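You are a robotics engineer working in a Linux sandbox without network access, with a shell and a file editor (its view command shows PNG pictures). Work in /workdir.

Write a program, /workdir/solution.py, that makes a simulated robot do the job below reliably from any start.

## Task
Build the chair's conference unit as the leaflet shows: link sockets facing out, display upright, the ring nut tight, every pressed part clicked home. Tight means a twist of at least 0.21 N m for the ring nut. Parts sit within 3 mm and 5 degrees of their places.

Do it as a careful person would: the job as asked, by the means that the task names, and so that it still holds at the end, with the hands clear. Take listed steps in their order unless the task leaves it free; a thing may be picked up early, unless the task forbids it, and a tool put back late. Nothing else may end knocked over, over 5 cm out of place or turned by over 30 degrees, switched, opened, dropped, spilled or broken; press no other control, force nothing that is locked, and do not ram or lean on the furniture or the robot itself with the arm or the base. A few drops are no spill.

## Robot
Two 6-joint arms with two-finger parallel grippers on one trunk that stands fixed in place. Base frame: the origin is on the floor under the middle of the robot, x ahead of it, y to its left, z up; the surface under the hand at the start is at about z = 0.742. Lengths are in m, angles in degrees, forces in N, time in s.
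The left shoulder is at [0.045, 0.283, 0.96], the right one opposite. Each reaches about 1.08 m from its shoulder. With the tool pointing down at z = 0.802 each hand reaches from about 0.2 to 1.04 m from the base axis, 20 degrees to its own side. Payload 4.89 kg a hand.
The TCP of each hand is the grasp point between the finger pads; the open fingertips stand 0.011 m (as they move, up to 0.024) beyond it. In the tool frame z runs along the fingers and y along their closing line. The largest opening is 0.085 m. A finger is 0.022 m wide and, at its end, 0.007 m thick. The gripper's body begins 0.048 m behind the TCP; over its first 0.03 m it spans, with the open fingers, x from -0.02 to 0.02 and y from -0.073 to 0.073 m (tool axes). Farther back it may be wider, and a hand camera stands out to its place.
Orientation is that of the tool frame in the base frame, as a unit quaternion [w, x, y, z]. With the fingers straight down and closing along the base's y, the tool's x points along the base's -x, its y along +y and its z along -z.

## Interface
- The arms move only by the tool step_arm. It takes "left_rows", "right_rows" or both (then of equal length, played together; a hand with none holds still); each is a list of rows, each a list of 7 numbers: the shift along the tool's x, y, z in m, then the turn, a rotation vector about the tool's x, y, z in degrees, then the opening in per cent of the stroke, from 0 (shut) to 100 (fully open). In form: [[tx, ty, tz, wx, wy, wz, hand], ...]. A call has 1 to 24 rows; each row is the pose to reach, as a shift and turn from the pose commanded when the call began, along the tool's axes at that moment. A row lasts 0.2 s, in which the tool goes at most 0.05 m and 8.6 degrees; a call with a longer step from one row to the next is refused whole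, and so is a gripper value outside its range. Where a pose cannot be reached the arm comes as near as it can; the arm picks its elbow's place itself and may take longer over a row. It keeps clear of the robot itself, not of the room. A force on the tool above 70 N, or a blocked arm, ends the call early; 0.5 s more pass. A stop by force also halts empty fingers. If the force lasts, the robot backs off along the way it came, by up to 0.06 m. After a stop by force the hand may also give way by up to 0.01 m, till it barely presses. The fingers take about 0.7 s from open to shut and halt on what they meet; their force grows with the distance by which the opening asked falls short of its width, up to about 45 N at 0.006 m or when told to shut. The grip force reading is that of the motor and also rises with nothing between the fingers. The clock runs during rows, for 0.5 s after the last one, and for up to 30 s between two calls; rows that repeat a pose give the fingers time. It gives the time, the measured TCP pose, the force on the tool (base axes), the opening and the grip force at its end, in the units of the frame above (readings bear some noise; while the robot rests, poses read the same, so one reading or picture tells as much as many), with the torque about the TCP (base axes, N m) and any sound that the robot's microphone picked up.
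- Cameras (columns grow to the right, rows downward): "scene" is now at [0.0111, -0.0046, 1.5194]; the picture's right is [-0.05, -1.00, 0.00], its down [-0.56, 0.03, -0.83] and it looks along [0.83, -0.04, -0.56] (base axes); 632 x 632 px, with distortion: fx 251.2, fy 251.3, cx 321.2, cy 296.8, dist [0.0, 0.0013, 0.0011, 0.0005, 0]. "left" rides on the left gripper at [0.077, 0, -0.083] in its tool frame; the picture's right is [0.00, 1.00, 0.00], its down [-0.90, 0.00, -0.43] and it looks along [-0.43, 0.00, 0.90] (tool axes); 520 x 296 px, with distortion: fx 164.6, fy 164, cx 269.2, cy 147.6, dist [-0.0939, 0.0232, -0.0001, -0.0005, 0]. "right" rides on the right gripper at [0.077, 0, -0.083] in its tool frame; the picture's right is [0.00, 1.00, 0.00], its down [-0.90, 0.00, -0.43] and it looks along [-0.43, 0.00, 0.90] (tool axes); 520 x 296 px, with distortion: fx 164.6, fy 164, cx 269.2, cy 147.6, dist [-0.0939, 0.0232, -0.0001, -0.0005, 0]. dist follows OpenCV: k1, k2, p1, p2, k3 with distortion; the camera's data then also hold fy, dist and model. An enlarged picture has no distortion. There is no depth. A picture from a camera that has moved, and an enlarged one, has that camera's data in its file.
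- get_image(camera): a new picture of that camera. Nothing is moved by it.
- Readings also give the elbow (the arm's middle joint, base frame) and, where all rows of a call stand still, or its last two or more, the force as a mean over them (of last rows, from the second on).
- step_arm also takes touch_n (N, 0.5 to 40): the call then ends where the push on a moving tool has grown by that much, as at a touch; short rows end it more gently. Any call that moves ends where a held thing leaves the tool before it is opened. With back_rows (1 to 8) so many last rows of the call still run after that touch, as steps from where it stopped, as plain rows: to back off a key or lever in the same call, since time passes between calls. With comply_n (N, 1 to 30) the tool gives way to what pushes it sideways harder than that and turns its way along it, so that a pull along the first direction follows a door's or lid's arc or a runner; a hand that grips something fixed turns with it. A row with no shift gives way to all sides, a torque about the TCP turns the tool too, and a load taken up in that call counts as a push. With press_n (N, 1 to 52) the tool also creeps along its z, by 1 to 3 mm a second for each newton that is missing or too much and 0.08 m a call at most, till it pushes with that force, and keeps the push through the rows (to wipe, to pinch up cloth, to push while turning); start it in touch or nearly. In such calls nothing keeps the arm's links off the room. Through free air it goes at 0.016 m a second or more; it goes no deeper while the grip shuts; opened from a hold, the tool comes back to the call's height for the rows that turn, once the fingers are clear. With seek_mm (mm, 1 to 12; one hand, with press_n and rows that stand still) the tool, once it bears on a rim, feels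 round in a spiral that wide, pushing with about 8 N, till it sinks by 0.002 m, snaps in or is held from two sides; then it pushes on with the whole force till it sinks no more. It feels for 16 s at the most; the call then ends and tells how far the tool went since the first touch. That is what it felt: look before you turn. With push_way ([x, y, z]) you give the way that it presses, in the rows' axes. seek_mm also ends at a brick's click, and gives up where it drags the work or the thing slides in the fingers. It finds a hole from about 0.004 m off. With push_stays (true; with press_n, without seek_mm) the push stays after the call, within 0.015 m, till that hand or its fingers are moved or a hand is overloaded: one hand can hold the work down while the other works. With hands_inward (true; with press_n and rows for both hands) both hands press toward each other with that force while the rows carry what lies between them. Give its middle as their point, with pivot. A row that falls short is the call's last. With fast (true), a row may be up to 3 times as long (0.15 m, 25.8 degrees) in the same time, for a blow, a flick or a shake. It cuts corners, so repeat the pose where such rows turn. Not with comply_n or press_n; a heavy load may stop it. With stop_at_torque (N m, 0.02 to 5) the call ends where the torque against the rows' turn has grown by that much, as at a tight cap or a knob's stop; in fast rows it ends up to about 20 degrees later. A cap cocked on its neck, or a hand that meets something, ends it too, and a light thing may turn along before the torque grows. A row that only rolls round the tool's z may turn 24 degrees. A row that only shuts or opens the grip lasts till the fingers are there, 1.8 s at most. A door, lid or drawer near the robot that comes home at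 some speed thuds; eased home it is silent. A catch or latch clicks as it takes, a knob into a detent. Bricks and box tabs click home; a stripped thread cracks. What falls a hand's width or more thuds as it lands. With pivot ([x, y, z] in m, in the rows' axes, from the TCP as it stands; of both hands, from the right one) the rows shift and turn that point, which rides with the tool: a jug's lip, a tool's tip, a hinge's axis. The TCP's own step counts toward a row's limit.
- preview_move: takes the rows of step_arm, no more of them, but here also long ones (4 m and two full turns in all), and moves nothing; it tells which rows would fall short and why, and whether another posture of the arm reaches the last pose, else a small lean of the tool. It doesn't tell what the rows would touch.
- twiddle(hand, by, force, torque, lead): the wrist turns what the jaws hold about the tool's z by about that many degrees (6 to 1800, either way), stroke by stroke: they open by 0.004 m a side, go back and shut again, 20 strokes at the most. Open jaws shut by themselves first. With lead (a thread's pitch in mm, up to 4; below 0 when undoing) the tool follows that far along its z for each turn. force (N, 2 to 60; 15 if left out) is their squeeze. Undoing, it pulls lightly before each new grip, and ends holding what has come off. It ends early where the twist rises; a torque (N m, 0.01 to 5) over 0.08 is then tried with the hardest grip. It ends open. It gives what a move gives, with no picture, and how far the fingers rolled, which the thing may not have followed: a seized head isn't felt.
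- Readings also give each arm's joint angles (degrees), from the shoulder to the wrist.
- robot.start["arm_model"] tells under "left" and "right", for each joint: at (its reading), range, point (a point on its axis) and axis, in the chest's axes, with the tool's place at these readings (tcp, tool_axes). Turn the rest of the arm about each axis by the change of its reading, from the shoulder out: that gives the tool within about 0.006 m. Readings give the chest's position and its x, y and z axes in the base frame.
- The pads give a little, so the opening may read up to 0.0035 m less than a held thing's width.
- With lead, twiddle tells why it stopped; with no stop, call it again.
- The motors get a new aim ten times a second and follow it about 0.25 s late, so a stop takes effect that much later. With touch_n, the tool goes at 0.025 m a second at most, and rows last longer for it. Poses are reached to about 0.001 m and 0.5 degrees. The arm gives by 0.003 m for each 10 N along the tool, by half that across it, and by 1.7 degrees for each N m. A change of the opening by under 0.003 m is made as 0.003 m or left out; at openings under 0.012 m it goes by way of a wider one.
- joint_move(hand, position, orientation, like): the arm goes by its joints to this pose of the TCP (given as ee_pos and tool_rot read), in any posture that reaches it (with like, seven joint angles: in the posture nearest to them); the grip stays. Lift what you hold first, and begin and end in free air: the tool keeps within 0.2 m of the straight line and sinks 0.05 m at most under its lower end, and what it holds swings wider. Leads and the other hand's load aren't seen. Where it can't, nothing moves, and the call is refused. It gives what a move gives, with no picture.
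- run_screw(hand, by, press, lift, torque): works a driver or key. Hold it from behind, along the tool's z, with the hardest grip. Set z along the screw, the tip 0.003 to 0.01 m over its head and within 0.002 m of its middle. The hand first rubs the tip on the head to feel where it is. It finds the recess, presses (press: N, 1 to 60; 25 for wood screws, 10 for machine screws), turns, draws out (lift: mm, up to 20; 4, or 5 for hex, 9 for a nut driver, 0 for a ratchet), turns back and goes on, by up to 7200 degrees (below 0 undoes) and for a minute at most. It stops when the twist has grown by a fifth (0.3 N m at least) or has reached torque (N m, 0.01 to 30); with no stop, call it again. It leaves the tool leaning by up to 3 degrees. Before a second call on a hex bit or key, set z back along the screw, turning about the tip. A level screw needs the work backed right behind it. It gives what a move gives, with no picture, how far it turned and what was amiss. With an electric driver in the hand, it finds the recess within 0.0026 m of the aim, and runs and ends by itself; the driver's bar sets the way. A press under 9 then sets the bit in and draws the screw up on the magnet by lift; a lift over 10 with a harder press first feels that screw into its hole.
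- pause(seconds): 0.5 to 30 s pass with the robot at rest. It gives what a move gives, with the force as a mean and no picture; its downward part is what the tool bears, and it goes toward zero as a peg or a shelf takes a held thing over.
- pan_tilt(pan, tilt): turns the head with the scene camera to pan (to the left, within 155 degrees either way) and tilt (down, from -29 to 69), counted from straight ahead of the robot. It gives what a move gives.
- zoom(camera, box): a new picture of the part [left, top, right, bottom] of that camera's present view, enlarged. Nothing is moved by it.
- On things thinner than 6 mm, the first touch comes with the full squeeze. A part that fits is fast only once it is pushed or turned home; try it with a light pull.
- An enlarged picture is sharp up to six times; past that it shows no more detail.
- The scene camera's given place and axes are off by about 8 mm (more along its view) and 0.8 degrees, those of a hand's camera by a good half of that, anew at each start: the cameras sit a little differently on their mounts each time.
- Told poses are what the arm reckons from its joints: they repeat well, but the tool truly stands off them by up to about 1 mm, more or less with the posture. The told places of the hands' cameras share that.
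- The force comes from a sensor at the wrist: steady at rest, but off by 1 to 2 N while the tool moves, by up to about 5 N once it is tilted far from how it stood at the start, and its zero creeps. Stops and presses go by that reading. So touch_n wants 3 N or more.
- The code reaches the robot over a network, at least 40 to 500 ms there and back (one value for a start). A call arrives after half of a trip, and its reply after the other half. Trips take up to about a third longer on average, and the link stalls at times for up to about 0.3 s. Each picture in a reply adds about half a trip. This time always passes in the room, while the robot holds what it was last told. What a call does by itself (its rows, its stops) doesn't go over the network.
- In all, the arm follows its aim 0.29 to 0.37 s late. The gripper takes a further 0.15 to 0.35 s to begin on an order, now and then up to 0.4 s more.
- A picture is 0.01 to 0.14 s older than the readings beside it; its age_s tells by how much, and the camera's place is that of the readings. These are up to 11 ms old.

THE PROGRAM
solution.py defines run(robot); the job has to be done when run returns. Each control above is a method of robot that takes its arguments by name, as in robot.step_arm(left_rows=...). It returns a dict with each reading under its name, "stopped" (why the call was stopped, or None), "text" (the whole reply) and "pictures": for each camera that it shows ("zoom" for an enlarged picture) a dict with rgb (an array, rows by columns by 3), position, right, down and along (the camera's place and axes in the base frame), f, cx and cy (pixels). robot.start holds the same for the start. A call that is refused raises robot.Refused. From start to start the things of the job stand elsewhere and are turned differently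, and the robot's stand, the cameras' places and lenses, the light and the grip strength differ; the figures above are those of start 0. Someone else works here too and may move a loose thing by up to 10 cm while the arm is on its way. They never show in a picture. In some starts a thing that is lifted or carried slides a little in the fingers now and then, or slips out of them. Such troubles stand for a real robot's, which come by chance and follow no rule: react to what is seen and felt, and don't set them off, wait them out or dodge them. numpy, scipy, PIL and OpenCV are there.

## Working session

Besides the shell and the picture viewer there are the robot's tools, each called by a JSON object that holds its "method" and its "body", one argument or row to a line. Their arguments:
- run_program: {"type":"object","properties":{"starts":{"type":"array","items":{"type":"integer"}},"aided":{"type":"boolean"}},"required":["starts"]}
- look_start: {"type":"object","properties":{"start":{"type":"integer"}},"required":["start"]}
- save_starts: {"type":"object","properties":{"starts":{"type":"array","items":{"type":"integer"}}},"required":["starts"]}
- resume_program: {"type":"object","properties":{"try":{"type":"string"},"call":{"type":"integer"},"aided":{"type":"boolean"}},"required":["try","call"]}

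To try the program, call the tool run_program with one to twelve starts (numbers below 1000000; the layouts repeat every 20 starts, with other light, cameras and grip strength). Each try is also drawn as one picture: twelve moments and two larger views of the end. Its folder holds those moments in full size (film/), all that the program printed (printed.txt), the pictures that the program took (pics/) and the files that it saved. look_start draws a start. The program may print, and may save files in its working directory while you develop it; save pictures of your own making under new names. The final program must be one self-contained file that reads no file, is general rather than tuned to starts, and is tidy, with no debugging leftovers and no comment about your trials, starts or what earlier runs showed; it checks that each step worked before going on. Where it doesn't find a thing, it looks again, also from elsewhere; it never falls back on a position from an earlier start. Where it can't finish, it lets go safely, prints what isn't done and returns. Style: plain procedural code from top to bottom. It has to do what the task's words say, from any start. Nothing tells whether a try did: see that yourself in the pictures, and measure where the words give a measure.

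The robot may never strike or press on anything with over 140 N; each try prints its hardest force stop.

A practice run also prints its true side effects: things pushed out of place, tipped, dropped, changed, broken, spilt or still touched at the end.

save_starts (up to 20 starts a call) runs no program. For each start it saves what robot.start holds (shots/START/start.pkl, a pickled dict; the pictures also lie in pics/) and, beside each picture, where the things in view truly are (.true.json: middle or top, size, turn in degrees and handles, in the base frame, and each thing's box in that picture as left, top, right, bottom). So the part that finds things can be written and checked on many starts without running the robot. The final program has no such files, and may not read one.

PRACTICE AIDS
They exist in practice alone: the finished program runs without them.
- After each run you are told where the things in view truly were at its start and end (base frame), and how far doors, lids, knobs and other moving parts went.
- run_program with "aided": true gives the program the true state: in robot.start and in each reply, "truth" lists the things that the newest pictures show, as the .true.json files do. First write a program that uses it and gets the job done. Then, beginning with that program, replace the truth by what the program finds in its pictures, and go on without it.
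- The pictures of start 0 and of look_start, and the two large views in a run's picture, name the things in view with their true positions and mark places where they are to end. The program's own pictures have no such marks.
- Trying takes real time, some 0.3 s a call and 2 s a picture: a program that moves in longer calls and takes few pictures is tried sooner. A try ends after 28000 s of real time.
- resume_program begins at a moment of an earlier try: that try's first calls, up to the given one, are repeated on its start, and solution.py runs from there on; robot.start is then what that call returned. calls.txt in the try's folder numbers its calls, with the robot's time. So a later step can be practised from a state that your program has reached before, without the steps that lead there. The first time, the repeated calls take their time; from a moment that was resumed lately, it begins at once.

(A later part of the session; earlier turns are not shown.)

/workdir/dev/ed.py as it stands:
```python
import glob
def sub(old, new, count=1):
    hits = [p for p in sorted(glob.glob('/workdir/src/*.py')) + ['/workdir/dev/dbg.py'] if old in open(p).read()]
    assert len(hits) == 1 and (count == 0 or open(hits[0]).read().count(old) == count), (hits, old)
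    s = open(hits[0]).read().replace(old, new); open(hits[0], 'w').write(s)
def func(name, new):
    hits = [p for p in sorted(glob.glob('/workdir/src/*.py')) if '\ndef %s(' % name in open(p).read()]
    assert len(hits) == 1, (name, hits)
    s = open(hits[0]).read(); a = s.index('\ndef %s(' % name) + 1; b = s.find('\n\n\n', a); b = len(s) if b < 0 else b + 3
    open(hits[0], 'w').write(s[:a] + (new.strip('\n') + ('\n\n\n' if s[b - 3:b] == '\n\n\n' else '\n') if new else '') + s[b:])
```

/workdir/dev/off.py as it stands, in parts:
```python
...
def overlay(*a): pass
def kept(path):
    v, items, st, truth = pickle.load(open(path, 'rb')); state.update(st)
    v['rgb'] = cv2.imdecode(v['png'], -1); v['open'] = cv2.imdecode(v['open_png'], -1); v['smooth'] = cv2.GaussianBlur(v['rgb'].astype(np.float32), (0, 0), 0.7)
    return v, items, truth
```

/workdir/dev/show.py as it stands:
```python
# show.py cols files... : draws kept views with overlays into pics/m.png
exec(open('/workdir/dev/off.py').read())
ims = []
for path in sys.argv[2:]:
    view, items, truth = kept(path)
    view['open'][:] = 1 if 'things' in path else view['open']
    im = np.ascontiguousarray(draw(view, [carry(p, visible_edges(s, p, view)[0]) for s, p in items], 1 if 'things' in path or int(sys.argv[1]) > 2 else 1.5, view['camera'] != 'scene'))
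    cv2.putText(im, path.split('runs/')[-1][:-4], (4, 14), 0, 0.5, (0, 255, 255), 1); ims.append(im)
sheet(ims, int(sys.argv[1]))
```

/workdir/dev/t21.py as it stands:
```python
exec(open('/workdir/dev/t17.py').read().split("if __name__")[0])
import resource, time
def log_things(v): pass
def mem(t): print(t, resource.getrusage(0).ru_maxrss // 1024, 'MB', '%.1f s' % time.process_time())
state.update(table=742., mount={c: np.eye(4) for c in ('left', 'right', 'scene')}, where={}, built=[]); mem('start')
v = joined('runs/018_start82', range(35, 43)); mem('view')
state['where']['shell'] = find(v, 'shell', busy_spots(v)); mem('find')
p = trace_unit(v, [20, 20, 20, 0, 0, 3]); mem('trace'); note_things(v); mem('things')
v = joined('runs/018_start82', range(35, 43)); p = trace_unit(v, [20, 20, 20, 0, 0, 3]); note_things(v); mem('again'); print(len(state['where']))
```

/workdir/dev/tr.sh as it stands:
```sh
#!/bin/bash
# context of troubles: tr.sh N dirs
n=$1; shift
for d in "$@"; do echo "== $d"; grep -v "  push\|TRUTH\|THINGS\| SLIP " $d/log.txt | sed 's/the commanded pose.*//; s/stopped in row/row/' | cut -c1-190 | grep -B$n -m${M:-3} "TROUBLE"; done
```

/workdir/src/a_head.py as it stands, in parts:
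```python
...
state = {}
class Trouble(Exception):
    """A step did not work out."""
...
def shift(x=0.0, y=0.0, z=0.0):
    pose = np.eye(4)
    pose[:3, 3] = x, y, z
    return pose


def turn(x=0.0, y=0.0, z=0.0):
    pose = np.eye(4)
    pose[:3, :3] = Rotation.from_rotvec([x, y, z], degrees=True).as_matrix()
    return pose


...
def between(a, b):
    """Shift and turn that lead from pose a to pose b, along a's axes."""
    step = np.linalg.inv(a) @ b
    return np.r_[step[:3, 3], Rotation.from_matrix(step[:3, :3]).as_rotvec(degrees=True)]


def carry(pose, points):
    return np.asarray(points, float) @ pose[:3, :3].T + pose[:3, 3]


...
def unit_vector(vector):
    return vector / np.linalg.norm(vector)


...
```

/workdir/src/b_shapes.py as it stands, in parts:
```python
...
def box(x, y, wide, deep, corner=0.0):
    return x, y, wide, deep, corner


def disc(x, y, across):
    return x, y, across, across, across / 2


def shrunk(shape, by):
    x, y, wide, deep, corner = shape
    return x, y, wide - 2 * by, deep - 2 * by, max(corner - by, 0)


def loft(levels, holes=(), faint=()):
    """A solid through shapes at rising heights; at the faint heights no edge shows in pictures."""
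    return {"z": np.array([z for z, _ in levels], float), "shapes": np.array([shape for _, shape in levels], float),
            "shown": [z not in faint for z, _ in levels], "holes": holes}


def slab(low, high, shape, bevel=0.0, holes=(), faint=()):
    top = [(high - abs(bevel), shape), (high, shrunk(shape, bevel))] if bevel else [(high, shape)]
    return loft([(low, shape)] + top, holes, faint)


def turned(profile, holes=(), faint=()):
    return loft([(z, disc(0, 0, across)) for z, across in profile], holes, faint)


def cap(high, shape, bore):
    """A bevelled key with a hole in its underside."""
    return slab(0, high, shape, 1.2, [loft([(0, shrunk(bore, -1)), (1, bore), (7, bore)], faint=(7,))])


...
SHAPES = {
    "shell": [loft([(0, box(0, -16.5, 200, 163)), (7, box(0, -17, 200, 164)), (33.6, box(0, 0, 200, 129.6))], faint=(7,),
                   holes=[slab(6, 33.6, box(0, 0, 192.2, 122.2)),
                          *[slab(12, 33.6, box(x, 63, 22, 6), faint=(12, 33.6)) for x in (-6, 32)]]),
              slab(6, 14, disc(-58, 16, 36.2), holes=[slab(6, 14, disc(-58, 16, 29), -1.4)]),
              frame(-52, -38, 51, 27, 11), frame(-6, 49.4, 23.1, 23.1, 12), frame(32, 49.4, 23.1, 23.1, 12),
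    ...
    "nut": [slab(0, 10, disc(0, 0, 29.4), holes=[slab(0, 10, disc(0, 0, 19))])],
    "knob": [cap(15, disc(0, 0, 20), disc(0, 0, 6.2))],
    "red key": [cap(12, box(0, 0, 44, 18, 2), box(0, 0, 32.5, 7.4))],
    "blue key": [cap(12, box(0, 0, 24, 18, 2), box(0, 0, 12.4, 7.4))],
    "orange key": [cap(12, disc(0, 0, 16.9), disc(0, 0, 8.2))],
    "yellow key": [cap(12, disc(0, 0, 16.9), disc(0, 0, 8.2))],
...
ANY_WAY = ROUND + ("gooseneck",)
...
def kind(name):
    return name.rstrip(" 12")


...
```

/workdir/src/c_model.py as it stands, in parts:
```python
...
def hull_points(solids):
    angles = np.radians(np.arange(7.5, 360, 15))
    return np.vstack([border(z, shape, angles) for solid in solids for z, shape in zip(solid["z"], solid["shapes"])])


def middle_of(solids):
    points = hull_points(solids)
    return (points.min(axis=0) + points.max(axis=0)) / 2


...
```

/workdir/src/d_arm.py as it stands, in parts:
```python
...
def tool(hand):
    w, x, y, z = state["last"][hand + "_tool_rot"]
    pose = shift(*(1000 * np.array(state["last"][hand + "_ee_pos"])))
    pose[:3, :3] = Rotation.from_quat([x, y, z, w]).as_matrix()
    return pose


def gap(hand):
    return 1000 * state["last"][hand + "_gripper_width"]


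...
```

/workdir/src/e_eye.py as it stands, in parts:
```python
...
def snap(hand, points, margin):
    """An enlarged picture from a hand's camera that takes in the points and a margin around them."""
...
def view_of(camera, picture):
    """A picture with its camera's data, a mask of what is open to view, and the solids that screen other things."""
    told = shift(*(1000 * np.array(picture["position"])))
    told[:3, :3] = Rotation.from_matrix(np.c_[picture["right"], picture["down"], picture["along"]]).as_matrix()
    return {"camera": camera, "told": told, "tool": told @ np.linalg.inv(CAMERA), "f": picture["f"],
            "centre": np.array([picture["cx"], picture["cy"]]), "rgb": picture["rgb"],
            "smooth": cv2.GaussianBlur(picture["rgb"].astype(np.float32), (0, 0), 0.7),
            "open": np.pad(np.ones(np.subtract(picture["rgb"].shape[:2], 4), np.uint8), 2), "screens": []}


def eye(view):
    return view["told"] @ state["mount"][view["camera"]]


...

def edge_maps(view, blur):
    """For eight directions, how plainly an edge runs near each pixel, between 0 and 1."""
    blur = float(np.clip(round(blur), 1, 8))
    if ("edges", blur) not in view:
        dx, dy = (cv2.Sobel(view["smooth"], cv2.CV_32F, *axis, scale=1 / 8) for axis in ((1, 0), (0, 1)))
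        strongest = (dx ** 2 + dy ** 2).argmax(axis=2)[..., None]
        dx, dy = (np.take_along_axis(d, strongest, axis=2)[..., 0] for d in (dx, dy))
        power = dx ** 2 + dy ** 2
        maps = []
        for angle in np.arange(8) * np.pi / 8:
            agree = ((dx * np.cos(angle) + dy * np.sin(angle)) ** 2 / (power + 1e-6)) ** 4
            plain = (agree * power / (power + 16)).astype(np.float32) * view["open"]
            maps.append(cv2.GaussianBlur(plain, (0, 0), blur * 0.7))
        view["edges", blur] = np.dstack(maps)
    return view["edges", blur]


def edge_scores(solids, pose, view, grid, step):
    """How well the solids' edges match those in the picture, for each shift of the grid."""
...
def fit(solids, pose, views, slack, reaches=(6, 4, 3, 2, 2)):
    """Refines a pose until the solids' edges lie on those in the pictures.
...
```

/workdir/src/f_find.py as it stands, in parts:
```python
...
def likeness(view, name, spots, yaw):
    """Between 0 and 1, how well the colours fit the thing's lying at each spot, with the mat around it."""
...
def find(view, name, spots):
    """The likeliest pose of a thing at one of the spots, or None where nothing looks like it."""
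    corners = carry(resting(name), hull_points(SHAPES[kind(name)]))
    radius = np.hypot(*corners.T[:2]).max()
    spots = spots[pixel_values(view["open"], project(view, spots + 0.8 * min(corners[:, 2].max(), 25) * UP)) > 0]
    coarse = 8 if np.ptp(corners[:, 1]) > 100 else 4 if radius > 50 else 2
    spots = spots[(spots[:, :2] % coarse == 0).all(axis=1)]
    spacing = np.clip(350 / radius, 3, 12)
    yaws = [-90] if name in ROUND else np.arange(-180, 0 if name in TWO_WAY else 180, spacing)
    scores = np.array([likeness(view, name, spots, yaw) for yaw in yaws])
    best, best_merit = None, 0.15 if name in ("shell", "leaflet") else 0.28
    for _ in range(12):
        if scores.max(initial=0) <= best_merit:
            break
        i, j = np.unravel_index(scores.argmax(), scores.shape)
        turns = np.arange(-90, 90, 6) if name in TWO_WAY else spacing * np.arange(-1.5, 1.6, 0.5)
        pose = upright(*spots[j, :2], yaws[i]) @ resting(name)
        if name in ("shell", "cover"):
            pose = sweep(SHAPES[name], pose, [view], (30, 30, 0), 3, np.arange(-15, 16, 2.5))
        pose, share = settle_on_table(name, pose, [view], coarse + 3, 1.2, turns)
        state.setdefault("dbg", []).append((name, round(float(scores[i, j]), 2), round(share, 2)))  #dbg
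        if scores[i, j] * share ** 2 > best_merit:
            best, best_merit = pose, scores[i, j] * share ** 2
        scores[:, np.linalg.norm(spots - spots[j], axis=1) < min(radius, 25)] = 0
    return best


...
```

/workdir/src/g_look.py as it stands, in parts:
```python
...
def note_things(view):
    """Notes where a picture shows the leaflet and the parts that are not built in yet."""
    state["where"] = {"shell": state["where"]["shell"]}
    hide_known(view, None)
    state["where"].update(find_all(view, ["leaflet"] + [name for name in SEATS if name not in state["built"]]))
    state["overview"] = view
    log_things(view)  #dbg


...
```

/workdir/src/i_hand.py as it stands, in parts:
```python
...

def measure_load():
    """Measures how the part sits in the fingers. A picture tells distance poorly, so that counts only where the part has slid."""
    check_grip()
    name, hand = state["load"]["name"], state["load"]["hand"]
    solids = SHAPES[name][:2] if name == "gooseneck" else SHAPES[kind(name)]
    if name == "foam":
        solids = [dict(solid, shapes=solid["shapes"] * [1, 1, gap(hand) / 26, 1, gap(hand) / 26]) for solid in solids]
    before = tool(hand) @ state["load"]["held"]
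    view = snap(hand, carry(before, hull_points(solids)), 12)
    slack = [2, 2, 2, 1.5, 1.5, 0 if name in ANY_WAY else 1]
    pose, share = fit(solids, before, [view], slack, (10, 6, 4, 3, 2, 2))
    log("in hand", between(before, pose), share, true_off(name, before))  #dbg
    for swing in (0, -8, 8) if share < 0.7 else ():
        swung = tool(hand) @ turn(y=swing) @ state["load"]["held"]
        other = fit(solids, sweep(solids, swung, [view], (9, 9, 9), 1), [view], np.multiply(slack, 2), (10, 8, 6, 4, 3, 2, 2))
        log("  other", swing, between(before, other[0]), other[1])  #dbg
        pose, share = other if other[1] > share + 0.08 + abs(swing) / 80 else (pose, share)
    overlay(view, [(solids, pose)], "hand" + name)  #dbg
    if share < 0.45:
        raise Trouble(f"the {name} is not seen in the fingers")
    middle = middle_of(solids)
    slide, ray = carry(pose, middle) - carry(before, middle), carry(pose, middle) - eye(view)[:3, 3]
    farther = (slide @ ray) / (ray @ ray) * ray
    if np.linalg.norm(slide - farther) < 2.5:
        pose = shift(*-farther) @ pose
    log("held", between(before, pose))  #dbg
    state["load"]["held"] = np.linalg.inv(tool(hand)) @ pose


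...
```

View /workdir/pics/m.png

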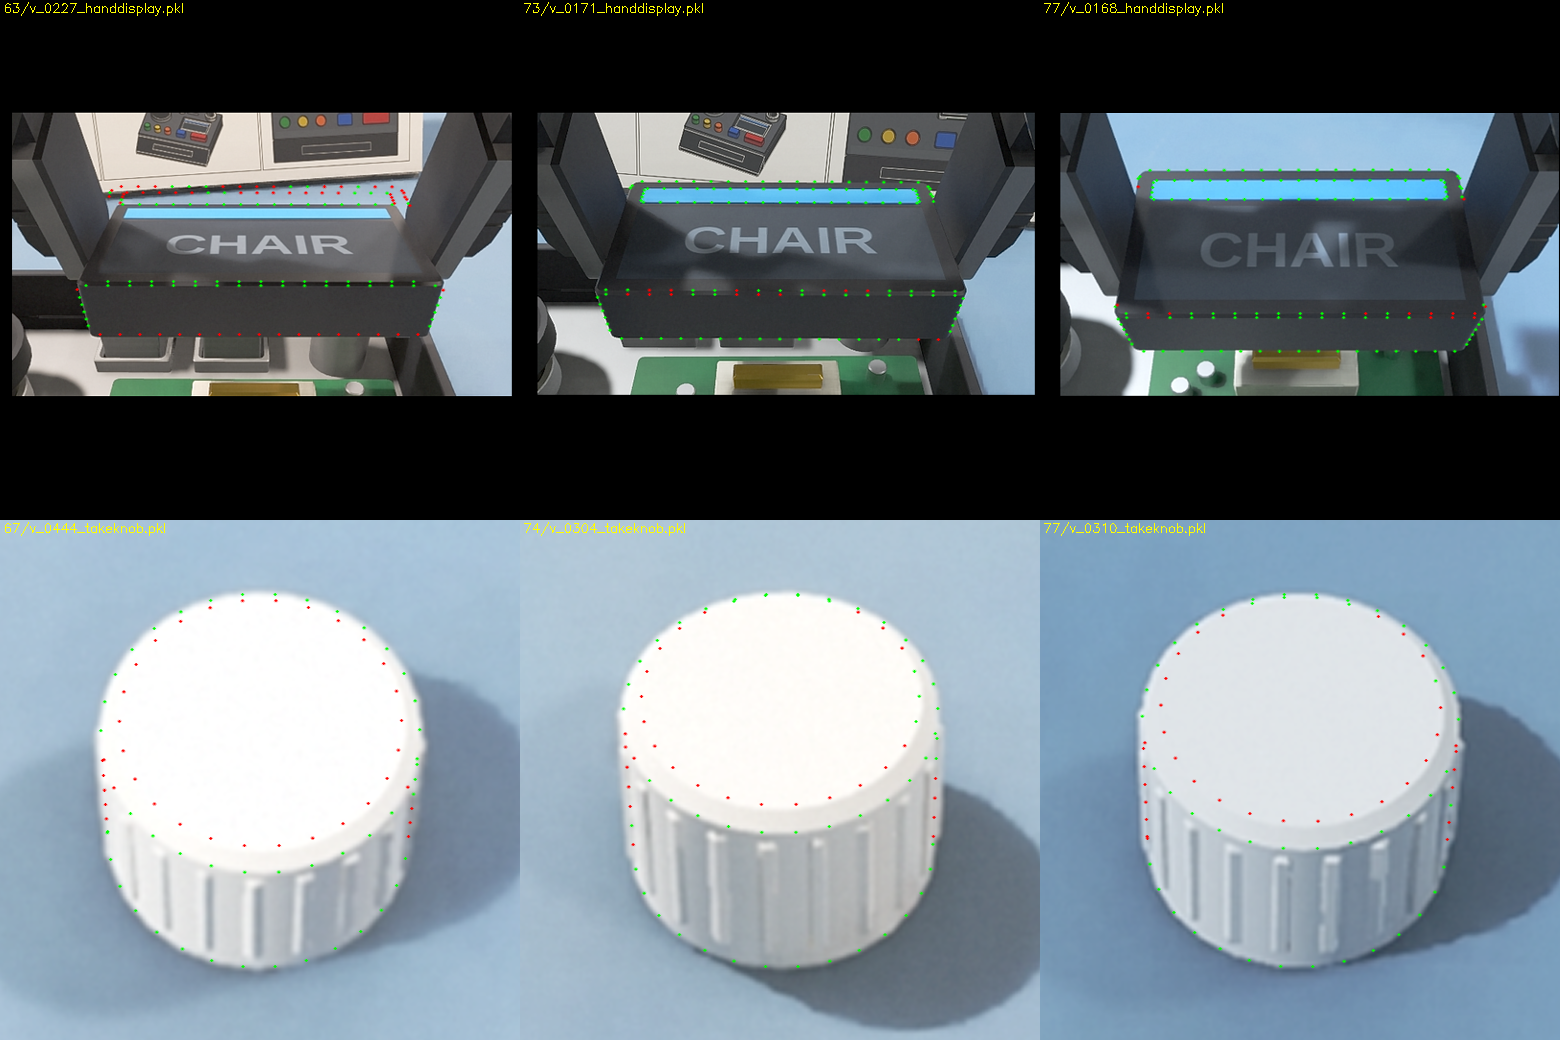

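```bash
cd /workdir && export OMP_NUM_THREADS=1 OPENBLAS_NUM_THREADS=1 && python3 - <<'E'
exec(open('dev/ed.py').read())
func('edge_maps', '''
def edge_maps(view, blur):
    """For eight directions, how plainly an edge runs near each pixel, between 0 and 255."""
    blur = float(np.clip(round(blur), 1, 8))
    if ("edges", blur) not in view:
        power, angle = np.zeros((2, *view["open"].shape), np.float32)
        for channel in range(3):
            dx, dy = (cv2.Sobel(view["smooth"][..., channel], cv2.CV_32F, *axis, scale=1 / 8) for axis in ((1, 0), (0, 1)))
            np.arctan2(dy, dx, out=angle, where=dx ** 2 + dy ** 2 > power)
            power = np.maximum(power, dx ** 2 + dy ** 2)
        plain = 255 * power / (power + 16) * view["open"]
        view["edges", blur] = np.dstack([cv2.GaussianBlur(plain * np.square(np.cos(angle - k * np.pi / 8)) ** 4, (0, 0), blur * 0.7)
                                         .astype(np.uint8) for k in range(8)])
    return view["edges", blur]
''')
sub('''    scores = np.array([likeness(view, name, spots, yaw) for yaw in yaws])''', '''    scores = np.array([likeness(view, name, spots, yaw) for yaw in yaws], np.float32)''')
sub('''    "knob": [cap(15, disc(0, 0, 20), disc(0, 0, 6.2))],''', '''    "knob": [turned([(0, 20), (1.5, 20.6), (12.5, 20.6), (13.9, 20), (15, 17.8)], [bore(disc(0, 0, 6.2))], faint=(1.5, 12.5, 15))],''')
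func('cap', '''
def bore(shape):
    """A chamfered hole in a part's underside."""
    return loft([(0, shrunk(shape, -1)), (1, shape), (7, shape)], faint=(7,))
''')
sub('[cap(12, box(0, 0, 44, 18, 2), box(0, 0, 32.5, 7.4))]', '[slab(0, 12, box(0, 0, 44, 18, 2), 1.2, [bore(box(0, 0, 32.5, 7.4))])]')
sub('[cap(12, box(0, 0, 24, 18, 2), box(0, 0, 12.4, 7.4))]', '[slab(0, 12, box(0, 0, 24, 18, 2), 1.2, [bore(box(0, 0, 12.4, 7.4))])]')
sub('[cap(12, disc(0, 0, 16.9), disc(0, 0, 8.2))]', '[slab(0, 12, disc(0, 0, 16.9), 1.2, [bore(disc(0, 0, 8.2))])]', 3)
E
python3 dev/t21.py; cat > dev/t23.py <<'E'
exec(open('/workdir/dev/off.py').read())
import collections
D = collections.defaultdict(list)
for path in sorted(glob.glob('runs/01[79]*/v_*hand*.pkl')):
    view, items, truth = kept(path); name = state['load']['name']; solids = items[0][0] if name in ('foam', 'gooseneck') else SHAPES[kind(name)]
    before = view['tool'] @ state['load']['held']
    pose, share = fit(solids, before, [view], [4, 4, 4, 3, 3, 0 if name in ANY_WAY else 1], (10, 6, 4, 3, 2, 2))
    m = middle_of(solids); slide = carry(pose, m) - carry(before, m); ray = unit_vector(carry(pose, m) - eye(view)[:3, 3]); y = view['tool'][:3, 1]
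    rot = view['tool'][:3, :3].T @ before[:3, :3] @ between(before, pose)[3:]
    D[kind(name)].append([slide @ ray, slide @ np.cross(ray, y), slide @ y, *rot, share])
for n, d in D.items():
    d = np.array(d); med = np.median(d, 0); print('%-11s' % n, len(d), med, 1.5 * np.median(np.abs(d - med), 0))
E
python3 dev/t23.py
```

```text
start 96 MB 0.3 s
view 170 MB 0.5 s
find 305 MB 12.1 s
trace 305 MB 15.1 s
things 305 MB 20.9 s
again 451 MB 30.4 s
18
driver      19 [-1.05  0.08 -0.2  -0.    0.64  0.    0.86] [1.07 0.53 0.39 0.11 0.42 0.05 0.05]
ballast     18 [-0.34  0.36 -0.2  -0.01  0.24 -0.01  0.81] [0.41 0.27 0.45 0.1  0.29 0.07 0.07]
socket      35 [-1.14  0.03  0.13  0.17  0.22 -0.13  0.87] [1.17 0.79 0.96 0.2  0.59 0.18 0.11]
board       17 [-0.51 -0.89  1.21 -0.23 -0.17 -0.1   0.89] [0.23 0.33 0.34 0.15 0.11 0.15 0.02]
display     17 [-0.84 -0.71  1.17 -0.14 -0.21  0.03  0.83] [0.38 0.18 0.3  0.22 0.37 0.13 0.12]
cover       16 [-1.27 -0.84  0.88 -0.19  0.08 -1.15  0.92] [0.35 0.31 0.38 0.19 0.11 0.47 0.04]
grille      16 [-0.75 -0.69  1.03 -0.02  0.03  0.    0.8 ] [0.83 0.2  0.32 0.2  0.22 0.05 0.11]
nut         16 [-1.16 -0.56  1.05 -0.1   0.17  0.03  0.73] [0.36 0.53 0.72 0.22 0.64 0.06 0.03]
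knob        21 [-0.03  0.12  0.97 -0.02 -0.2   0.    0.92] [0.58 1.11 0.9  0.21 0.22 0.06 0.12]
red key     15 [-0.46  0.18  0.16 -0.02 -0.27  0.01  0.92] [0.73 0.49 0.44 0.1  0.29 0.05 0.06]
blue key    15 [-0.67  0.48  0.29 -0.02 -0.32 -0.01  0.92] [0.34 0.48 0.41 0.21 0.16 0.06 0.07]
orange key  15 [-0.98 -0.4   0.45  0.09 -0.45  0.    0.86] [0.32 0.83 0.95 0.37 0.08 0.02 0.08]
yellow key  15 [-1.11 -0.4   0.91 -0.07 -0.55  0.    0.92] [0.33 0.54 0.73 0.15 0.1  0.01 0.05]
green key   15 [-0.81 -0.58  0.79 -0.1  -0.49  0.    0.92] [0.4  0.51 0.86 0.17 0.12 0.01 0.04]
gooseneck   15 [-0.02 -0.05  0.57  0.17 -0.09 -0.15  0.83] [1.22 0.75 0.87 0.11 0.52 0.1  0.03]
foam        16 [ 0.98 -0.06  0.16  0.03 -0.22 -0.01  0.72] [1.52 0.67 0.57 1.36 0.48 0.56 0.13]
```

```bash
cd /workdir && export OMP_NUM_THREADS=1 OPENBLAS_NUM_THREADS=1 && python3 - <<'E'
exec(open('dev/ed.py').read())
sub('''    if ("edges", blur) not in view:''', '''    if blur not in view["edges"]:''')
sub('''        view["edges", blur] = np.dstack([cv2.GaussianBlur(plain * np.square(np.cos(angle - k * np.pi / 8)) ** 4, (0, 0), blur * 0.7)
                                         .astype(np.uint8) for k in range(8)])
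    return view["edges", blur]''', '''        maps = view["edges"][blur] = np.zeros((*plain.shape, 8), np.uint8)
        for k in range(8):
            maps[..., k] = cv2.GaussianBlur(plain * cv2.pow(np.cos(angle - k * np.pi / 8), 8), (0, 0), 0.7 * blur)
    return view["edges"][blur]''')
sub('''np.uint8), 2), "screens": []}''', '''np.uint8), 2), "screens": [], "edges": {}}''')
sub('''    state["overview"] = view
''', '''    state["overview"] = dict(view, edges={})
''')
func('measure_load', '''
def pose_in_fingers(name, solids, before, view):
    """A held part's pose in a picture, where it may have slid and swung between the pads; and the share of its edges found."""
    middle, across = carry(before, middle_of(solids)), view["tool"][:3, 1]
    slides = np.array([(x, 0, z) for x in range(-9, 10) for z in range(-9, 10)]) @ view["tool"][:3, :3].T
    swung = [shift(*middle) @ turn(*(swing * across)) @ shift(*-middle) @ before for swing in range(-14, 15, 2)]
    scores = np.array([edge_scores(solids, pose, view, slides, 1.3) for pose in swung])
    i, j = np.unravel_index(scores.argmax(), scores.shape)
    slack, reaches = [4, 4, 4, 3, 3, 0 if name in ANY_WAY else 1], (10, 6, 4, 3, 2, 2)
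    stayed, slid = (fit(solids, start, [view], slack, reaches) for start in (before, shift(*slides[j]) @ swung[i]))
    log("in hand", between(before, stayed[0]), stayed[1], true_off(name, before), "other", between(before, slid[0]), slid[1])  #dbg
    return slid if slid[1] > stayed[1] + 0.06 else stayed


def measure_load():
    """Measures how the part sits in the fingers. A picture tells distance poorly, so that counts only where the part has slid."""
    check_grip()
    name, hand = state["load"]["name"], state["load"]["hand"]
    solids = SHAPES[name][:2] if name == "gooseneck" else SHAPES[kind(name)]
    if name == "foam":
        solids = [dict(solid, shapes=solid["shapes"] * [1, 1, gap(hand) / 26, 1, gap(hand) / 26]) for solid in solids]
    before = tool(hand) @ state["load"]["held"]
    view = snap(hand, carry(before, hull_points(solids)), 12)
    pose, share = pose_in_fingers(name, solids, before, view)
    overlay(view, [(solids, pose)], "hand" + name)  #dbg
    if share < 0.45:
        raise Trouble(f"the {name} is not seen in the fingers")
    middle = carry(pose, middle_of(solids))
    slide, ray = middle - carry(before, middle_of(solids)), unit_vector(middle - eye(view)[:3, 3])
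    slid = np.linalg.norm(np.cross(slide, view["tool"][:3, 1])) + np.linalg.norm(between(before, pose)[3:5]) > 3.2
    pose = shift(*(ray * (0.7 if slid else -slide @ ray))) @ pose
    log("held", between(before, pose), "SLID" * int(slid))  #dbg
    state["load"]["held"] = np.linalg.inv(tool(hand)) @ pose
''')
E
python3 dev/t21.py | tail -4; cat > dev/t24.py <<'E'
exec(open('/workdir/dev/off.py').read())
import collections
def true_off(*a): pass
def check_grip(): pass
L = []
def log(*a): L.append(a)
D = collections.defaultdict(list); rng = np.random.default_rng(0)
for path in sorted(glob.glob(sys.argv[1])):
    view, items, truth = kept(path); name = state['load']['name']; tool = lambda h: view['tool']; snap = lambda *a: view; gap = lambda h: 22.3
    h0 = state['load']['held'].copy()
    try: measure_load()
    except Trouble as t: print(path, t); continue
    h1 = state['load']['held'].copy()
    if L[-1][-1]: print(path[5:], L[-1][1], '%.2f %.2f' % (L[-2][2], L[-2][-1]))
    a = rng.uniform(0, 6.3); r = rng.uniform(2, 5)
    state['load']['held'] = shift(r * np.cos(a), 0, r * np.sin(a)) @ shift(z=12) @ turn(y=rng.uniform(-7, 7)) @ shift(z=-12) @ h0
    try: measure_load(); e = between(h1, state['load']['held']); D[kind(name)].append([np.hypot(*e[:2]), np.hypot(*e[3:5])])
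    except Trouble: D[kind(name)].append([99, 99])
for n, d in D.items():
    d = np.array(d); print('%-11s' % n, len(d), np.median(d, 0), np.sort(d[:, 0])[-3:], np.sort(d[:, 1])[-2:])
E
(python3 dev/t24.py 'runs/017*/v_*hand*.pkl' > /tmp/a.txt & python3 dev/t24.py 'runs/019*/v_*hand*.pkl' > /tmp/b.txt; wait); cat /tmp/a.txt /tmp/b.txt
```

```text
trace 303 MB 15.3 s
things 305 MB 21.1 s
again 420 MB 30.5 s
18Traceback (most recent call last):
  File "/workdir/dev/t24.py", line 11, in <module>
    try: measure_load()
         ~~~~~~~~~~~~^^
  File "<string>", line 1341, in measure_load
  File "<string>", line 1324, in pose_in_fingers
  File "<string>", line 585, in edge_scores
  File "<string>", line 565, in edge_maps
KeyError: 'edges'
Traceback (most recent call last):
  File "/workdir/dev/t24.py", line 11, in <module>
    try: measure_load()
         ~~~~~~~~~~~~^^
  File "<string>", line 1341, in measure_load
  File "<string>", line 1324, in pose_in_fingers
  File "<string>", line 585, in edge_scores
  File "<string>", line 565, in edge_maps
KeyError: 'edges'
```

```bash
cd /workdir && export OMP_NUM_THREADS=1 OPENBLAS_NUM_THREADS=1 && sed -i "s/^    return v, items, truth/    v['edges'] = {}\n    return v, items, truth/" dev/off.py && (python3 dev/t24.py 'runs/017*/v_*hand*.pkl' > /tmp/a.txt & python3 dev/t24.py 'runs/019*/v_*hand*.pkl' > /tmp/b.txt; wait); cat /tmp/a.txt /tmp/b.txt
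```

```text
017_start61/v_0476_handfoam.pkl [ 0.03 -2.4   0.37  0.3   1.27  0.  ] 0.69 0.69
017_start62/v_0089_handsocket1.pkl [ 0.1  -1.91  1.51 -0.13 -0.04  0.16] 0.60 0.92
017_start62/v_0338_handredkey.pkl [-0.86 -2.49  2.81  2.23 -0.19  0.03] 0.75 0.44
017_start64/v_0092_handsocket1.pkl [ 0.07 -1.07  0.98 -2.14 -0.41  0.  ] 0.78 0.83
017_start64/v_0358_handbluekey.pkl [-0.16 -5.26  3.8  -0.84  0.06  0.13] 0.68 0.91
017_start65/v_0428_handgooseneck.pkl [ 0.76  4.16 -0.88 -1.1   0.19  0.  ] 0.80 0.79
017_start66/v_0049_handdriver.pkl [ 0.47 -4.68  3.61 -0.33  0.04  0.  ] 0.79 0.86
017_start66/v_0071_handballast.pkl [ 0.26 -2.9   2.31  0.35 -0.14 -0.15] 0.80 0.79
017_start66/v_0093_handsocket1.pkl [-0.1  -1.73  3.04  1.54 -0.06 -0.01] 0.60 0.84
017_start66/v_0115_handsocket2.pkl [-0.2  -2.48  2.84  1.45  0.08 -0.12] 0.65 0.90
017_start66/v_0226_handnut.pkl [ 0.54 -1.07  2.61  2.44  0.39 -0.  ] 0.65 0.70
017_start66/v_0306_handknob.pkl [-0.24 -2.06  2.52  0.3  -0.2  -0.  ] 0.97 1.00
017_start66/v_0328_handredkey.pkl [-0.77 -1.75  3.44 -0.24 -0.16  0.02] 0.91 0.89
017_start66/v_0347_handbluekey.pkl [-0.41 -2.36  3.52  1.18  0.78 -0.21] 0.88 0.89
017_start66/v_0367_handorangekey.pkl [-0.42 -2.4   3.49  0.63 -0.09 -0.  ] 0.92 0.92
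017_start66/v_0386_handyellowkey.pkl [-0.39 -2.84  3.23  0.55  0.17  0.  ] 0.95 0.98
017_start66/v_0455_handfoam.pkl [ -0.2   -5.57   2.71 -13.94  -0.34  -0.07] 0.70 0.84
017_start69/v_0246_handnut.pkl [ 0.77  0.2   0.9   1.43 -1.72 -0.  ] 0.72 0.72
017_start69/v_0337_handknob.pkl [ -0.24   1.68  -2.51 -13.52   0.4    0.1 ] 0.38 0.45
017_start71/v_0094_handsocket1.pkl [ 0.27 -1.72 -1.43 -3.02  0.15  0.01] 0.52 0.85
017_start71/v_0369_handknob.pkl [ -1.75  -1.92   2.45 -13.12   0.5    0.1 ] 0.33 0.67
017_start71/v_0562_handknob.pkl [  0.53   3.96  10.23 -12.33   0.06   0.01] 0.32 0.45
017_start72/v_0139_handballast.pkl [-1.33 -0.64  0.37 -2.22 -0.03 -0.04] 0.72 0.71
017_start72/v_0607_handfoam.pkl [ 0.57 -1.9   0.84 -0.03  0.51 -0.  ] 0.88 0.73
017_start72/v_0643_handfoam.pkl [ -0.61 -13.16   3.31   2.14   0.64  -0.04] 0.48 0.65
driver      9 [1.06 0.1 ] [1.39 1.49 1.57] [0.46 1.15]
ballast     9 [0.26 0.05] [0.37 0.39 0.72] [0.3  0.33]
socket      18 [0.44 0.09] [1.16 1.3  1.44] [1.73 2.21]
board       9 [0.24 0.11] [0.28 0.29 0.46] [0.33 0.48]
display     9 [0.28 0.44] [ 4.72  6.37 99.  ] [18.49 99.  ]
cover       9 [0.37 0.03] [0.5  0.71 0.72] [0.08 0.2 ]
grille      9 [0.17 0.04] [0.34 0.74 1.19] [0.6  0.82]
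nut         9 [1.54 1.06] [1.71 1.9  2.09] [3.   3.75]
knob        14 [4.13 4.96] [99. 99. 99.] [99. 99.]
red key     8 [0.57 0.07] [ 1.13  4.66 99.  ] [ 2.8 99. ]
blue key    8 [0.34 3.31] [2.81 4.1  7.88] [12.22 17.74]
orange key  8 [0.32 0.13] [0.5  1.44 2.29] [0.19 6.95]
yellow key  8 [0.32 0.16] [0.44 0.55 4.82] [0.28 3.36]
green key   8 [0.24 0.1 ] [0.34 0.45 3.74] [1.69 2.88]
gooseneck   8 [1.31 1.25] [2.11 3.06 3.27] [1.82 2.79]
foam        9 [1.37 5.44] [1.4  1.67 3.11] [ 8.28 23.89]
019_start63/v_0183_handsocket2.pkl [-0.34 -0.78  0.99 -1.8   0.26 -0.02] 0.72 0.74
019_start63/v_0227_handdisplay.pkl [-0.83 -0.04 -3.04 -4.23  0.14 -0.12] 0.57 0.95
runs/019_start67/v_0589_handknob.pkl the knob is not seen in the fingers
019_start73/v_0358_handredkey.pkl [ 0.64 -0.59  1.75  1.42  0.04  0.03] 0.89 0.86
019_start73/v_0466_handfoam.pkl [ 0.8  -2.68  0.31  0.22 -0.8  -0.  ] 0.72 0.65
019_start74/v_0602_handfoam.pkl [  0.44  -0.15  -1.69 -10.46   0.49  -0.  ] 0.66 0.72
019_start77/v_0210_handgrille.pkl [-0.46  1.4  -3.07  1.15 -1.31  0.  ] 0.62 0.68
019_start77/v_0444_handgooseneck.pkl [-1.22 -3.11  0.75  1.52  1.15  0.  ] 0.82 0.69
019_start82/v_0212_handgrille.pkl [-0.36 -0.4  -1.39 -0.65 -2.14 -0.02] 0.76 0.72
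driver      10 [0.62 0.35] [0.81 1.13 1.25] [0.96 1.11]
ballast     9 [0.67 3.53] [ 1.62  2.16 10.38] [5.52 6.1 ]
socket      17 [0.75 0.06] [1.31 1.58 1.8 ] [0.26 3.61]
board       8 [0.15 0.03] [0.15 0.16 0.46] [0.13 0.2 ]
display     8 [1.61 1.22] [ 3.7   5.25 99.  ] [14.67 99.  ]
cover       7 [0.48 0.04] [0.66 0.7  1.38] [0.09 0.11]
grille      7 [0.49 0.11] [0.58 0.63 2.09] [1.57 1.74]
nut         7 [1.27 0.45] [1.86 2.15 2.57] [2.69 4.21]
red key     7 [0.48 0.15] [0.54 1.17 2.88] [0.44 2.96]
blue key    7 [0.28 0.11] [0.54 0.67 9.83] [ 0.22 16.83]
orange key  7 [0.26 0.14] [0.31 0.42 0.43] [0.25 0.33]
yellow key  7 [0.3  0.13] [ 0.35  0.4  99.  ] [ 0.27 99.  ]
green key   7 [0.28 0.09] [0.37 0.43 2.49] [0.28 2.92]
gooseneck   7 [1.95 0.71] [2.22 2.23 2.53] [2.06 3.66]
foam        7 [2.49 5.84] [3.16 3.54 3.87] [14.59 20.83]
knob        6 [7.01 6.27] [ 7.07  9.51 99.  ] [ 7.68 99.  ]
```

```bash
cd /workdir && grep -v "  push\|TRUTH\|THINGS\| SLIP \| cal \|stroke\|unit \|held \|in hand\|shut\|peck\|SEATED\|trace" runs/019_start67/log.txt | sed 's/the commanded pose.*//; s/stopped in row/row/' | cut -c1-200 | awk '/CAL right/,/TAKE red/' | grep -v "TAKE \(socket\|board\|display\|cover\|grille\)\|heard" | head -90
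```

```text
  52  114.2 CAL right [ 0.85 -1.6  -0.07  0.34 -0.49 -0.39] [841.79 385.67 743.48] -82.23
  52  114.2 TAKE driver left 5 25 25 6.62
  58  135.6 seen [ 0.82  0.44  0.    0.   -0.   -0.  ] 0.83 T[ 1.5 -0.4  0.3] top -0.2 yaw 0
  77  165.4 strays [(1.14, [946.0, 224.0, 752.0]), (0.66, [1362.0, 78.0, 752.0]), (0.49, [845.0, 1192.0, 752.0]), (0.16, [484.0, 721.0, 752.0]), (0.11, [1390.0, -206.0, 752.0]), (0.06, [1373.0, 22.0, 
  84  181.0 lies [(0, 0.69), (90, 0.28), (90, 0.16)]
  84  181.0 INSPECT ballast [945.6  224.19 751.66] 0.15 0.69 [([0.931, 0.219, 0.753], 0)]
  84  181.0 TAKE ballast left 2 10 10 1.06
  86  202.5 seen [-0.14 -0.67  0.   -0.   -0.   -0.1 ] 0.84 T[ 1.3 -0.5  0.3] top 0.2 yaw 0
 108  237.8 seen [ 0.75  0.02 -0.   -0.   -0.   -1.42] 0.86 T[0.8 0.2 0.3] top 1.0 yaw -0
 130  271.9 seen [-0.07 -0.83 -0.   -0.    0.    0.9 ] 0.90 T[2.  0.  0.3] top 1.0 yaw -0
 139  288.2 !  row 4 (left hand): the force on the tool changed by as much as was asked; 
 139  288.2 TROUBLE the left arm was stopped: row 4 (left hand): the force on the tool changed by as much as was asked; 
 179  356.2 lies [(0, 0.61), (90, 0.24), (90, 0.33), (90, 0.19), (90, 0.34), (180, 0.56)]
 179  356.2 INSPECT socket 2 [988.54 169.5  753.63] 0.12 0.61 [([0.988, 0.168, 0.752], 0), ([0.892, 0.398, 0.758], 0)]
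 182  380.3 seen [-0.14 -0.14 -0.    0.   -0.   -0.43] 0.87 T[ 1.5 -0.6  0.3] top 1.0 yaw 0
 203  413.6 seen [-1.36 -1.53  0.   -0.   -0.    0.26] 0.92 T[0.4 1.3 0.3] top 1.0 yaw 0
 223  446.7 seen [-1.04 -1.77  0.    0.   -0.    0.31] 0.80 T[0.2 0.3 0.3] top 0.3 yaw -1
 245  484.8 seen [-1.27 -0.78  0.    0.   -0.    0.23] 0.84 T[ 1.1  1.  -4.7] top 1.8 yaw -0
 266  518.8 seen [ 0.59 -0.67  0.    0.   -0.   -0.  ] 0.92 T[1.5 0.8 0.3] top 0.0 yaw 0
 283  547.9 TAKE nut left 0 0 0 0.01
 285  551.1 seen [ 0.3  -0.63  0.    0.    0.   -0.  ] 0.74 T[1.2 1.1 0.3] top 0.3 yaw 0
 309  601.5 lies [(0, 0.42), (90, 0.23)]
 309  601.5 INSPECT nut [881.61 247.49 748.48] 0.22 0.42 [([0.882, 0.247, 0.747], 180)]
 312  610.9 strays [(0.93, [880.0, 248.0, 752.0]), (0.07, [969.0, 497.0, 752.0])]
 320  626.6 lies [(0, 0.5), (90, 0.23)]
 320  626.6 INSPECT nut [880.14 248.26 751.66] 0.10 0.50 [([0.882, 0.247, 0.747], 180)]
 320  626.6 strays [(0.91, [1363.0, 73.0, 752.0]), (0.83, [852.0, 1202.0, 752.0]), (0.25, [1390.0, -206.0, 752.0]), (0.17, [929.0, 1253.0, 752.0]), (0.07, [487.0, 727.0, 752.0])]
 323  636.0 strays [(0.79, [881.0, 248.0, 752.0])]
 331  652.0 lies [(0, 0.47), (90, 0.23)]
 331  652.0 INSPECT nut [880.73 247.54 751.66] 0.09 0.47 [([0.882, 0.247, 0.747], 180)]
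 334  661.4 strays [(0.65, [879.0, 248.0, 752.0])]
 342  677.0 lies [(0, 0.43), (90, 0.23)]
 342  677.0 INSPECT nut [879.36 247.86 751.66] 0.21 0.43 [([0.882, 0.247, 0.747], 180)]
 345  686.3 strays []
 345  686.3 TROUBLE the nut was not found
 364  725.3 lies [(0, 0.5), (90, 0.23)]
 364  725.3 INSPECT nut [881.59 247.5  748.48] 0.19 0.50 [([0.882, 0.247, 0.747], 180)]
 364  725.3 TAKE nut left 1 5 5 0.83
 367  735.8 seen [-0.81  0.39 -0.   -0.   -0.    0.  ] 0.67 T[0.6 0.5 0.3] top 0.2 yaw 0
 386  764.8 NUT left 60 -60 0.00
 432  890.5 !  row 17 (left hand): the torque grew by the amount asked; 
 439  904.3 firm [0.   0.22 0.28 0.34] 
 442  909.6 TAKE knob left 0 0 0 0.00
 444  913.7 seen [ 1.08 -0.53  0.    0.    0.   -0.  ] 0.55 T[1.2 0.5 0.3] top 0.3 yaw 0
 444  913.7 TROUBLE the knob is not where it was seen
 465  957.6 lies [(0, 0.46), (90, 0.36), (180, 0.28)]
 465  957.6 INSPECT knob [833.62  40.24 750.98] 0.04 0.46 [([0.833, 0.038, 0.75], 0)]
 468  965.9 strays [(0.79, [832.0, 39.0, 752.0])]
 476  981.5 lies [(0, 0.43), (90, 0.31), (180, 0.26)]
 476  981.5 INSPECT knob [832.11  39.23 751.66] 0.02 0.43 [([0.833, 0.038, 0.75], 0)]
 476  981.5 strays [(0.64, [855.0, 1204.0, 752.0]), (0.23, [933.0, 1256.0, 752.0]), (0.17, [1363.0, 72.0, 752.0]), (0.1, [1390.0, -206.0, 752.0]), (0.05, [1002.0, 1335.0, 752.0])]
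 479  989.9 strays []
 481  993.9 strays [(0.71, [832.0, 39.0, 752.0])]
 489 1009.8 lies [(0, 0.47), (90, 0.36), (180, 0.3)]
 489 1009.8 INSPECT knob [831.93  38.88 751.66] 0.03 0.47 [([0.833, 0.038, 0.75], 0)]
 492 1019.5 strays []
 492 1019.5 TROUBLE the knob was not found
 512 1061.1 lies [(0, 0.44), (90, 0.37), (180, 0.26)]
 512 1061.1 INSPECT knob [833.61  40.24 750.98] 0.08 0.44 [([0.833, 0.038, 0.75], 0)]
 515 1069.5 strays [(0.82, [832.0, 40.0, 752.0])]
 523 1085.2 lies [(0, 0.47), (90, 0.41), (180, 0.29)]
 523 1085.2 INSPECT knob [832.25  39.53 751.66] 0.01 0.47 [([0.833, 0.038, 0.75], 0)]
 523 1085.2 strays [(0.66, [841.0, 1187.0, 752.0]), (0.21, [1362.0, 77.0, 752.0]), (0.13, [917.0, 1237.0, 752.0]), (0.1, [1390.0, -206.0, 752.0])]
 533 1109.0 lies [(0, 0.14), (90, 0.19), (180, 0.12)]
 533 1109.0 INSPECT knob [ 841.18 1187.45  751.66] 89.97 0.19 [([0.833, 0.038, 0.75], 0)]
 536 1119.0 strays []
 538 1122.9 strays [(0.69, [832.0, 39.0, 752.0])]
 546 1138.9 lies [(0, 0.45), (90, 0.39), (180, 0.29)]
 546 1138.9 INSPECT knob [831.8   38.77 751.66] 0.01 0.45 [([0.833, 0.038, 0.75], 0)]
 549 1148.5 strays []
 549 1148.5 TROUBLE the knob was not found
 569 1190.5 lies [(0, 0.48), (90, 0.37), (180, 0.27)]
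 569 1190.5 INSPECT knob [833.62  40.24 750.98] 0.05 0.48 [([0.833, 0.038, 0.75], 0)]
 572 1198.9 strays [(0.82, [832.0, 39.0, 752.0])]
 580 1214.5 lies [(0, 0.54), (90, 0.42), (180, 0.3)]
 580 1214.5 INSPECT knob [832.06  39.3  751.66] 0.08 0.54 [([0.833, 0.038, 0.75], 0)]
 580 1214.5 TAKE knob left 1 5 5 0.13
 583 1223.1 seen [-0.1   0.05 -0.    0.    0.   -0.  ] 0.57 T[1.3 0.7 0.3] top 0.3 yaw 0
 589 1235.4   other 0 [-1.27  0.1   0.35  0.27  1.09 -0.  ] 0.67
 589 1235.4   other -8 [-1.27  0.83  0.37  7.47 -0.82  0.03] 0.52
 589 1235.4   other 8 [-1.39 -0.88  0.65 -7.    1.41  0.12] 0.69
 601 1253.1 TAKE red key left 0 0 0 0.30
```

```bash
cd /workdir && export OMP_NUM_THREADS=1 OPENBLAS_NUM_THREADS=1 && awk '$1>=128 && $1<=140' runs/019_start67/log.txt | grep -v TRUTH | cut -c1-150; grep -o "('ballast', [0-9.]*, [0-9.]*)" runs/019_start67/log.txt | head -5; M=1 dev/tr.sh 3 runs/019_start68 runs/019_start78; grep -A3 -m1 TROUBLE runs/019_start78/log.txt | grep TRUTH | grep -o "('socket[^)]*)"; python3 dev/show.py 3 runs/019_start67/v_013[6-9]_unit* runs/019_start67/v_0140_trouble* $(ls runs/019_start78/v_*trouble* | head -1) $(ls runs/019_start78/v_*takesocket1* | head -1) runs/019_start80/v_*handballast* $(ls runs/019_start80/v_*unit* | tail -1); tail -22 runs/019_start80/log.txt | cut -c1-130 | grep -v "  push"
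```

```text
 130  271.9 seen [-0.07 -0.83 -0.   -0.    0.    0.9 ] 0.90 T[2.  0.  0.3] top 1.0 yaw -0
 133  279.0 shut 22.00 46.70 [-0.63 -0.12  0.07  0.18 -0.14 -0.18]
 136  283.6 in hand [-0.25  0.79  0.29 -0.44 -0.5  -0.32] 0.84 T[1.2 1.  0.3] top 0.9 yaw -0
 136  283.6 held [-0.26  0.25  0.6  -0.44 -0.5  -0.32]
 137  283.6 unit [ 0.19  0.04 -0.52  0.   -0.   -0.11] 0.79
 139  288.2 !  stopped in row 4 (left hand): the force on the tool changed by as much as was asked; the commanded pose now lies on the row's line, as 
 139  288.2 TROUBLE the left arm was stopped: stopped in row 4 (left hand): the force on the tool changed by as much as was asked; the commanded pose 
('ballast', 1.0, 0.27)
('ballast', 1.0, 0.24)
('ballast', 1.0, 0.25)
('ballast', 1.0, 0.29)
('ballast', 1.0, 0.23)
== runs/019_start68
  76  137.9 seen [ 0.42  3.62 -0.   -0.    0.    0.34] 0.77 T[-0.1 -0.5 -1.6] top -1.6 yaw 1
  79  144.4 shut 0.00 32.60 [-0.19  0.05  0.1   0.1  -0.01 -0.15]
  79  144.4 grip 0.00 32.60
  79  144.4 TROUBLE the ballast is not rightly in the fingers
== runs/019_start78
 101  175.2 seen [-0.05  1.32 -0.   -0.   -0.    0.66] 0.84 T[-0.3 -0.7 -0.7] top -0.0 yaw 0
 104  181.5 shut 0.00 33.00 [-0.36 -0.27  0.45  0.07  0.13  0.09]
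 104  181.5 grip 0.00 33.00
 104  181.5 TROUBLE the socket 1 is not rightly in the fingers
('socket', [0.975, 0.0, 0.752], [0.742, 0.763], -31.0)
('socket', [0.885, -0.078, 0.752], [0.742, 0.763], -85.0)
  58  121.5 shut 45.60 50.50 [-0.27  0.03 -0.02 -0.09  0.08  0.13]
  61  126.8 in hand [-0.14 -0.92  0.71 -0.25 -0.02 -0.  ] 0.88 T[-1.5 -0.9 -0.8] top -1.5 yaw 0
  61  126.8 held [-0.13 -0.01  0.07 -0.25 -0.02 -0.  ]
  62  126.8 unit [ 0.14  0.03 -0.01 -0.    0.01  0.19] 0.79
  69  138.0 peck 0 0.30 
  73  143.2 unit [ 0.01 -0.2  -0.06 -0.01  0.01  0.03] 0.78
  74  143.2 SEATED driver [ 0.47 -0.16  1.32  0.04  0.07  0.  ] 0.94 T[-0.1 -1.1 -1.1] top -1.6 yaw 0
  74  143.2 TAKE ballast right 4 20 20 3.78
  77  148.4 seen [ 1.27  1.46 -0.   -0.    0.   -0.71] 0.88 T[-0.6 -0.4 -1.2] top -1.2 yaw 0
  80  156.1 shut 48.10 50.00 [ 0.03  0.27 -0.62  0.15 -0.13  0.07]
  83  161.3 in hand [-0.28  0.14  0.2   0.08 -0.12 -0.03] 0.94 T[ 0.2 -1.6 -0.4] top -0.4 yaw 0
  83  161.3 held [-0.28  0.15  0.19  0.08 -0.12 -0.03]
  84  161.3 unit [ 0.01 -0.11  0.03 -0.02 -0.   -0.35] 0.81
```

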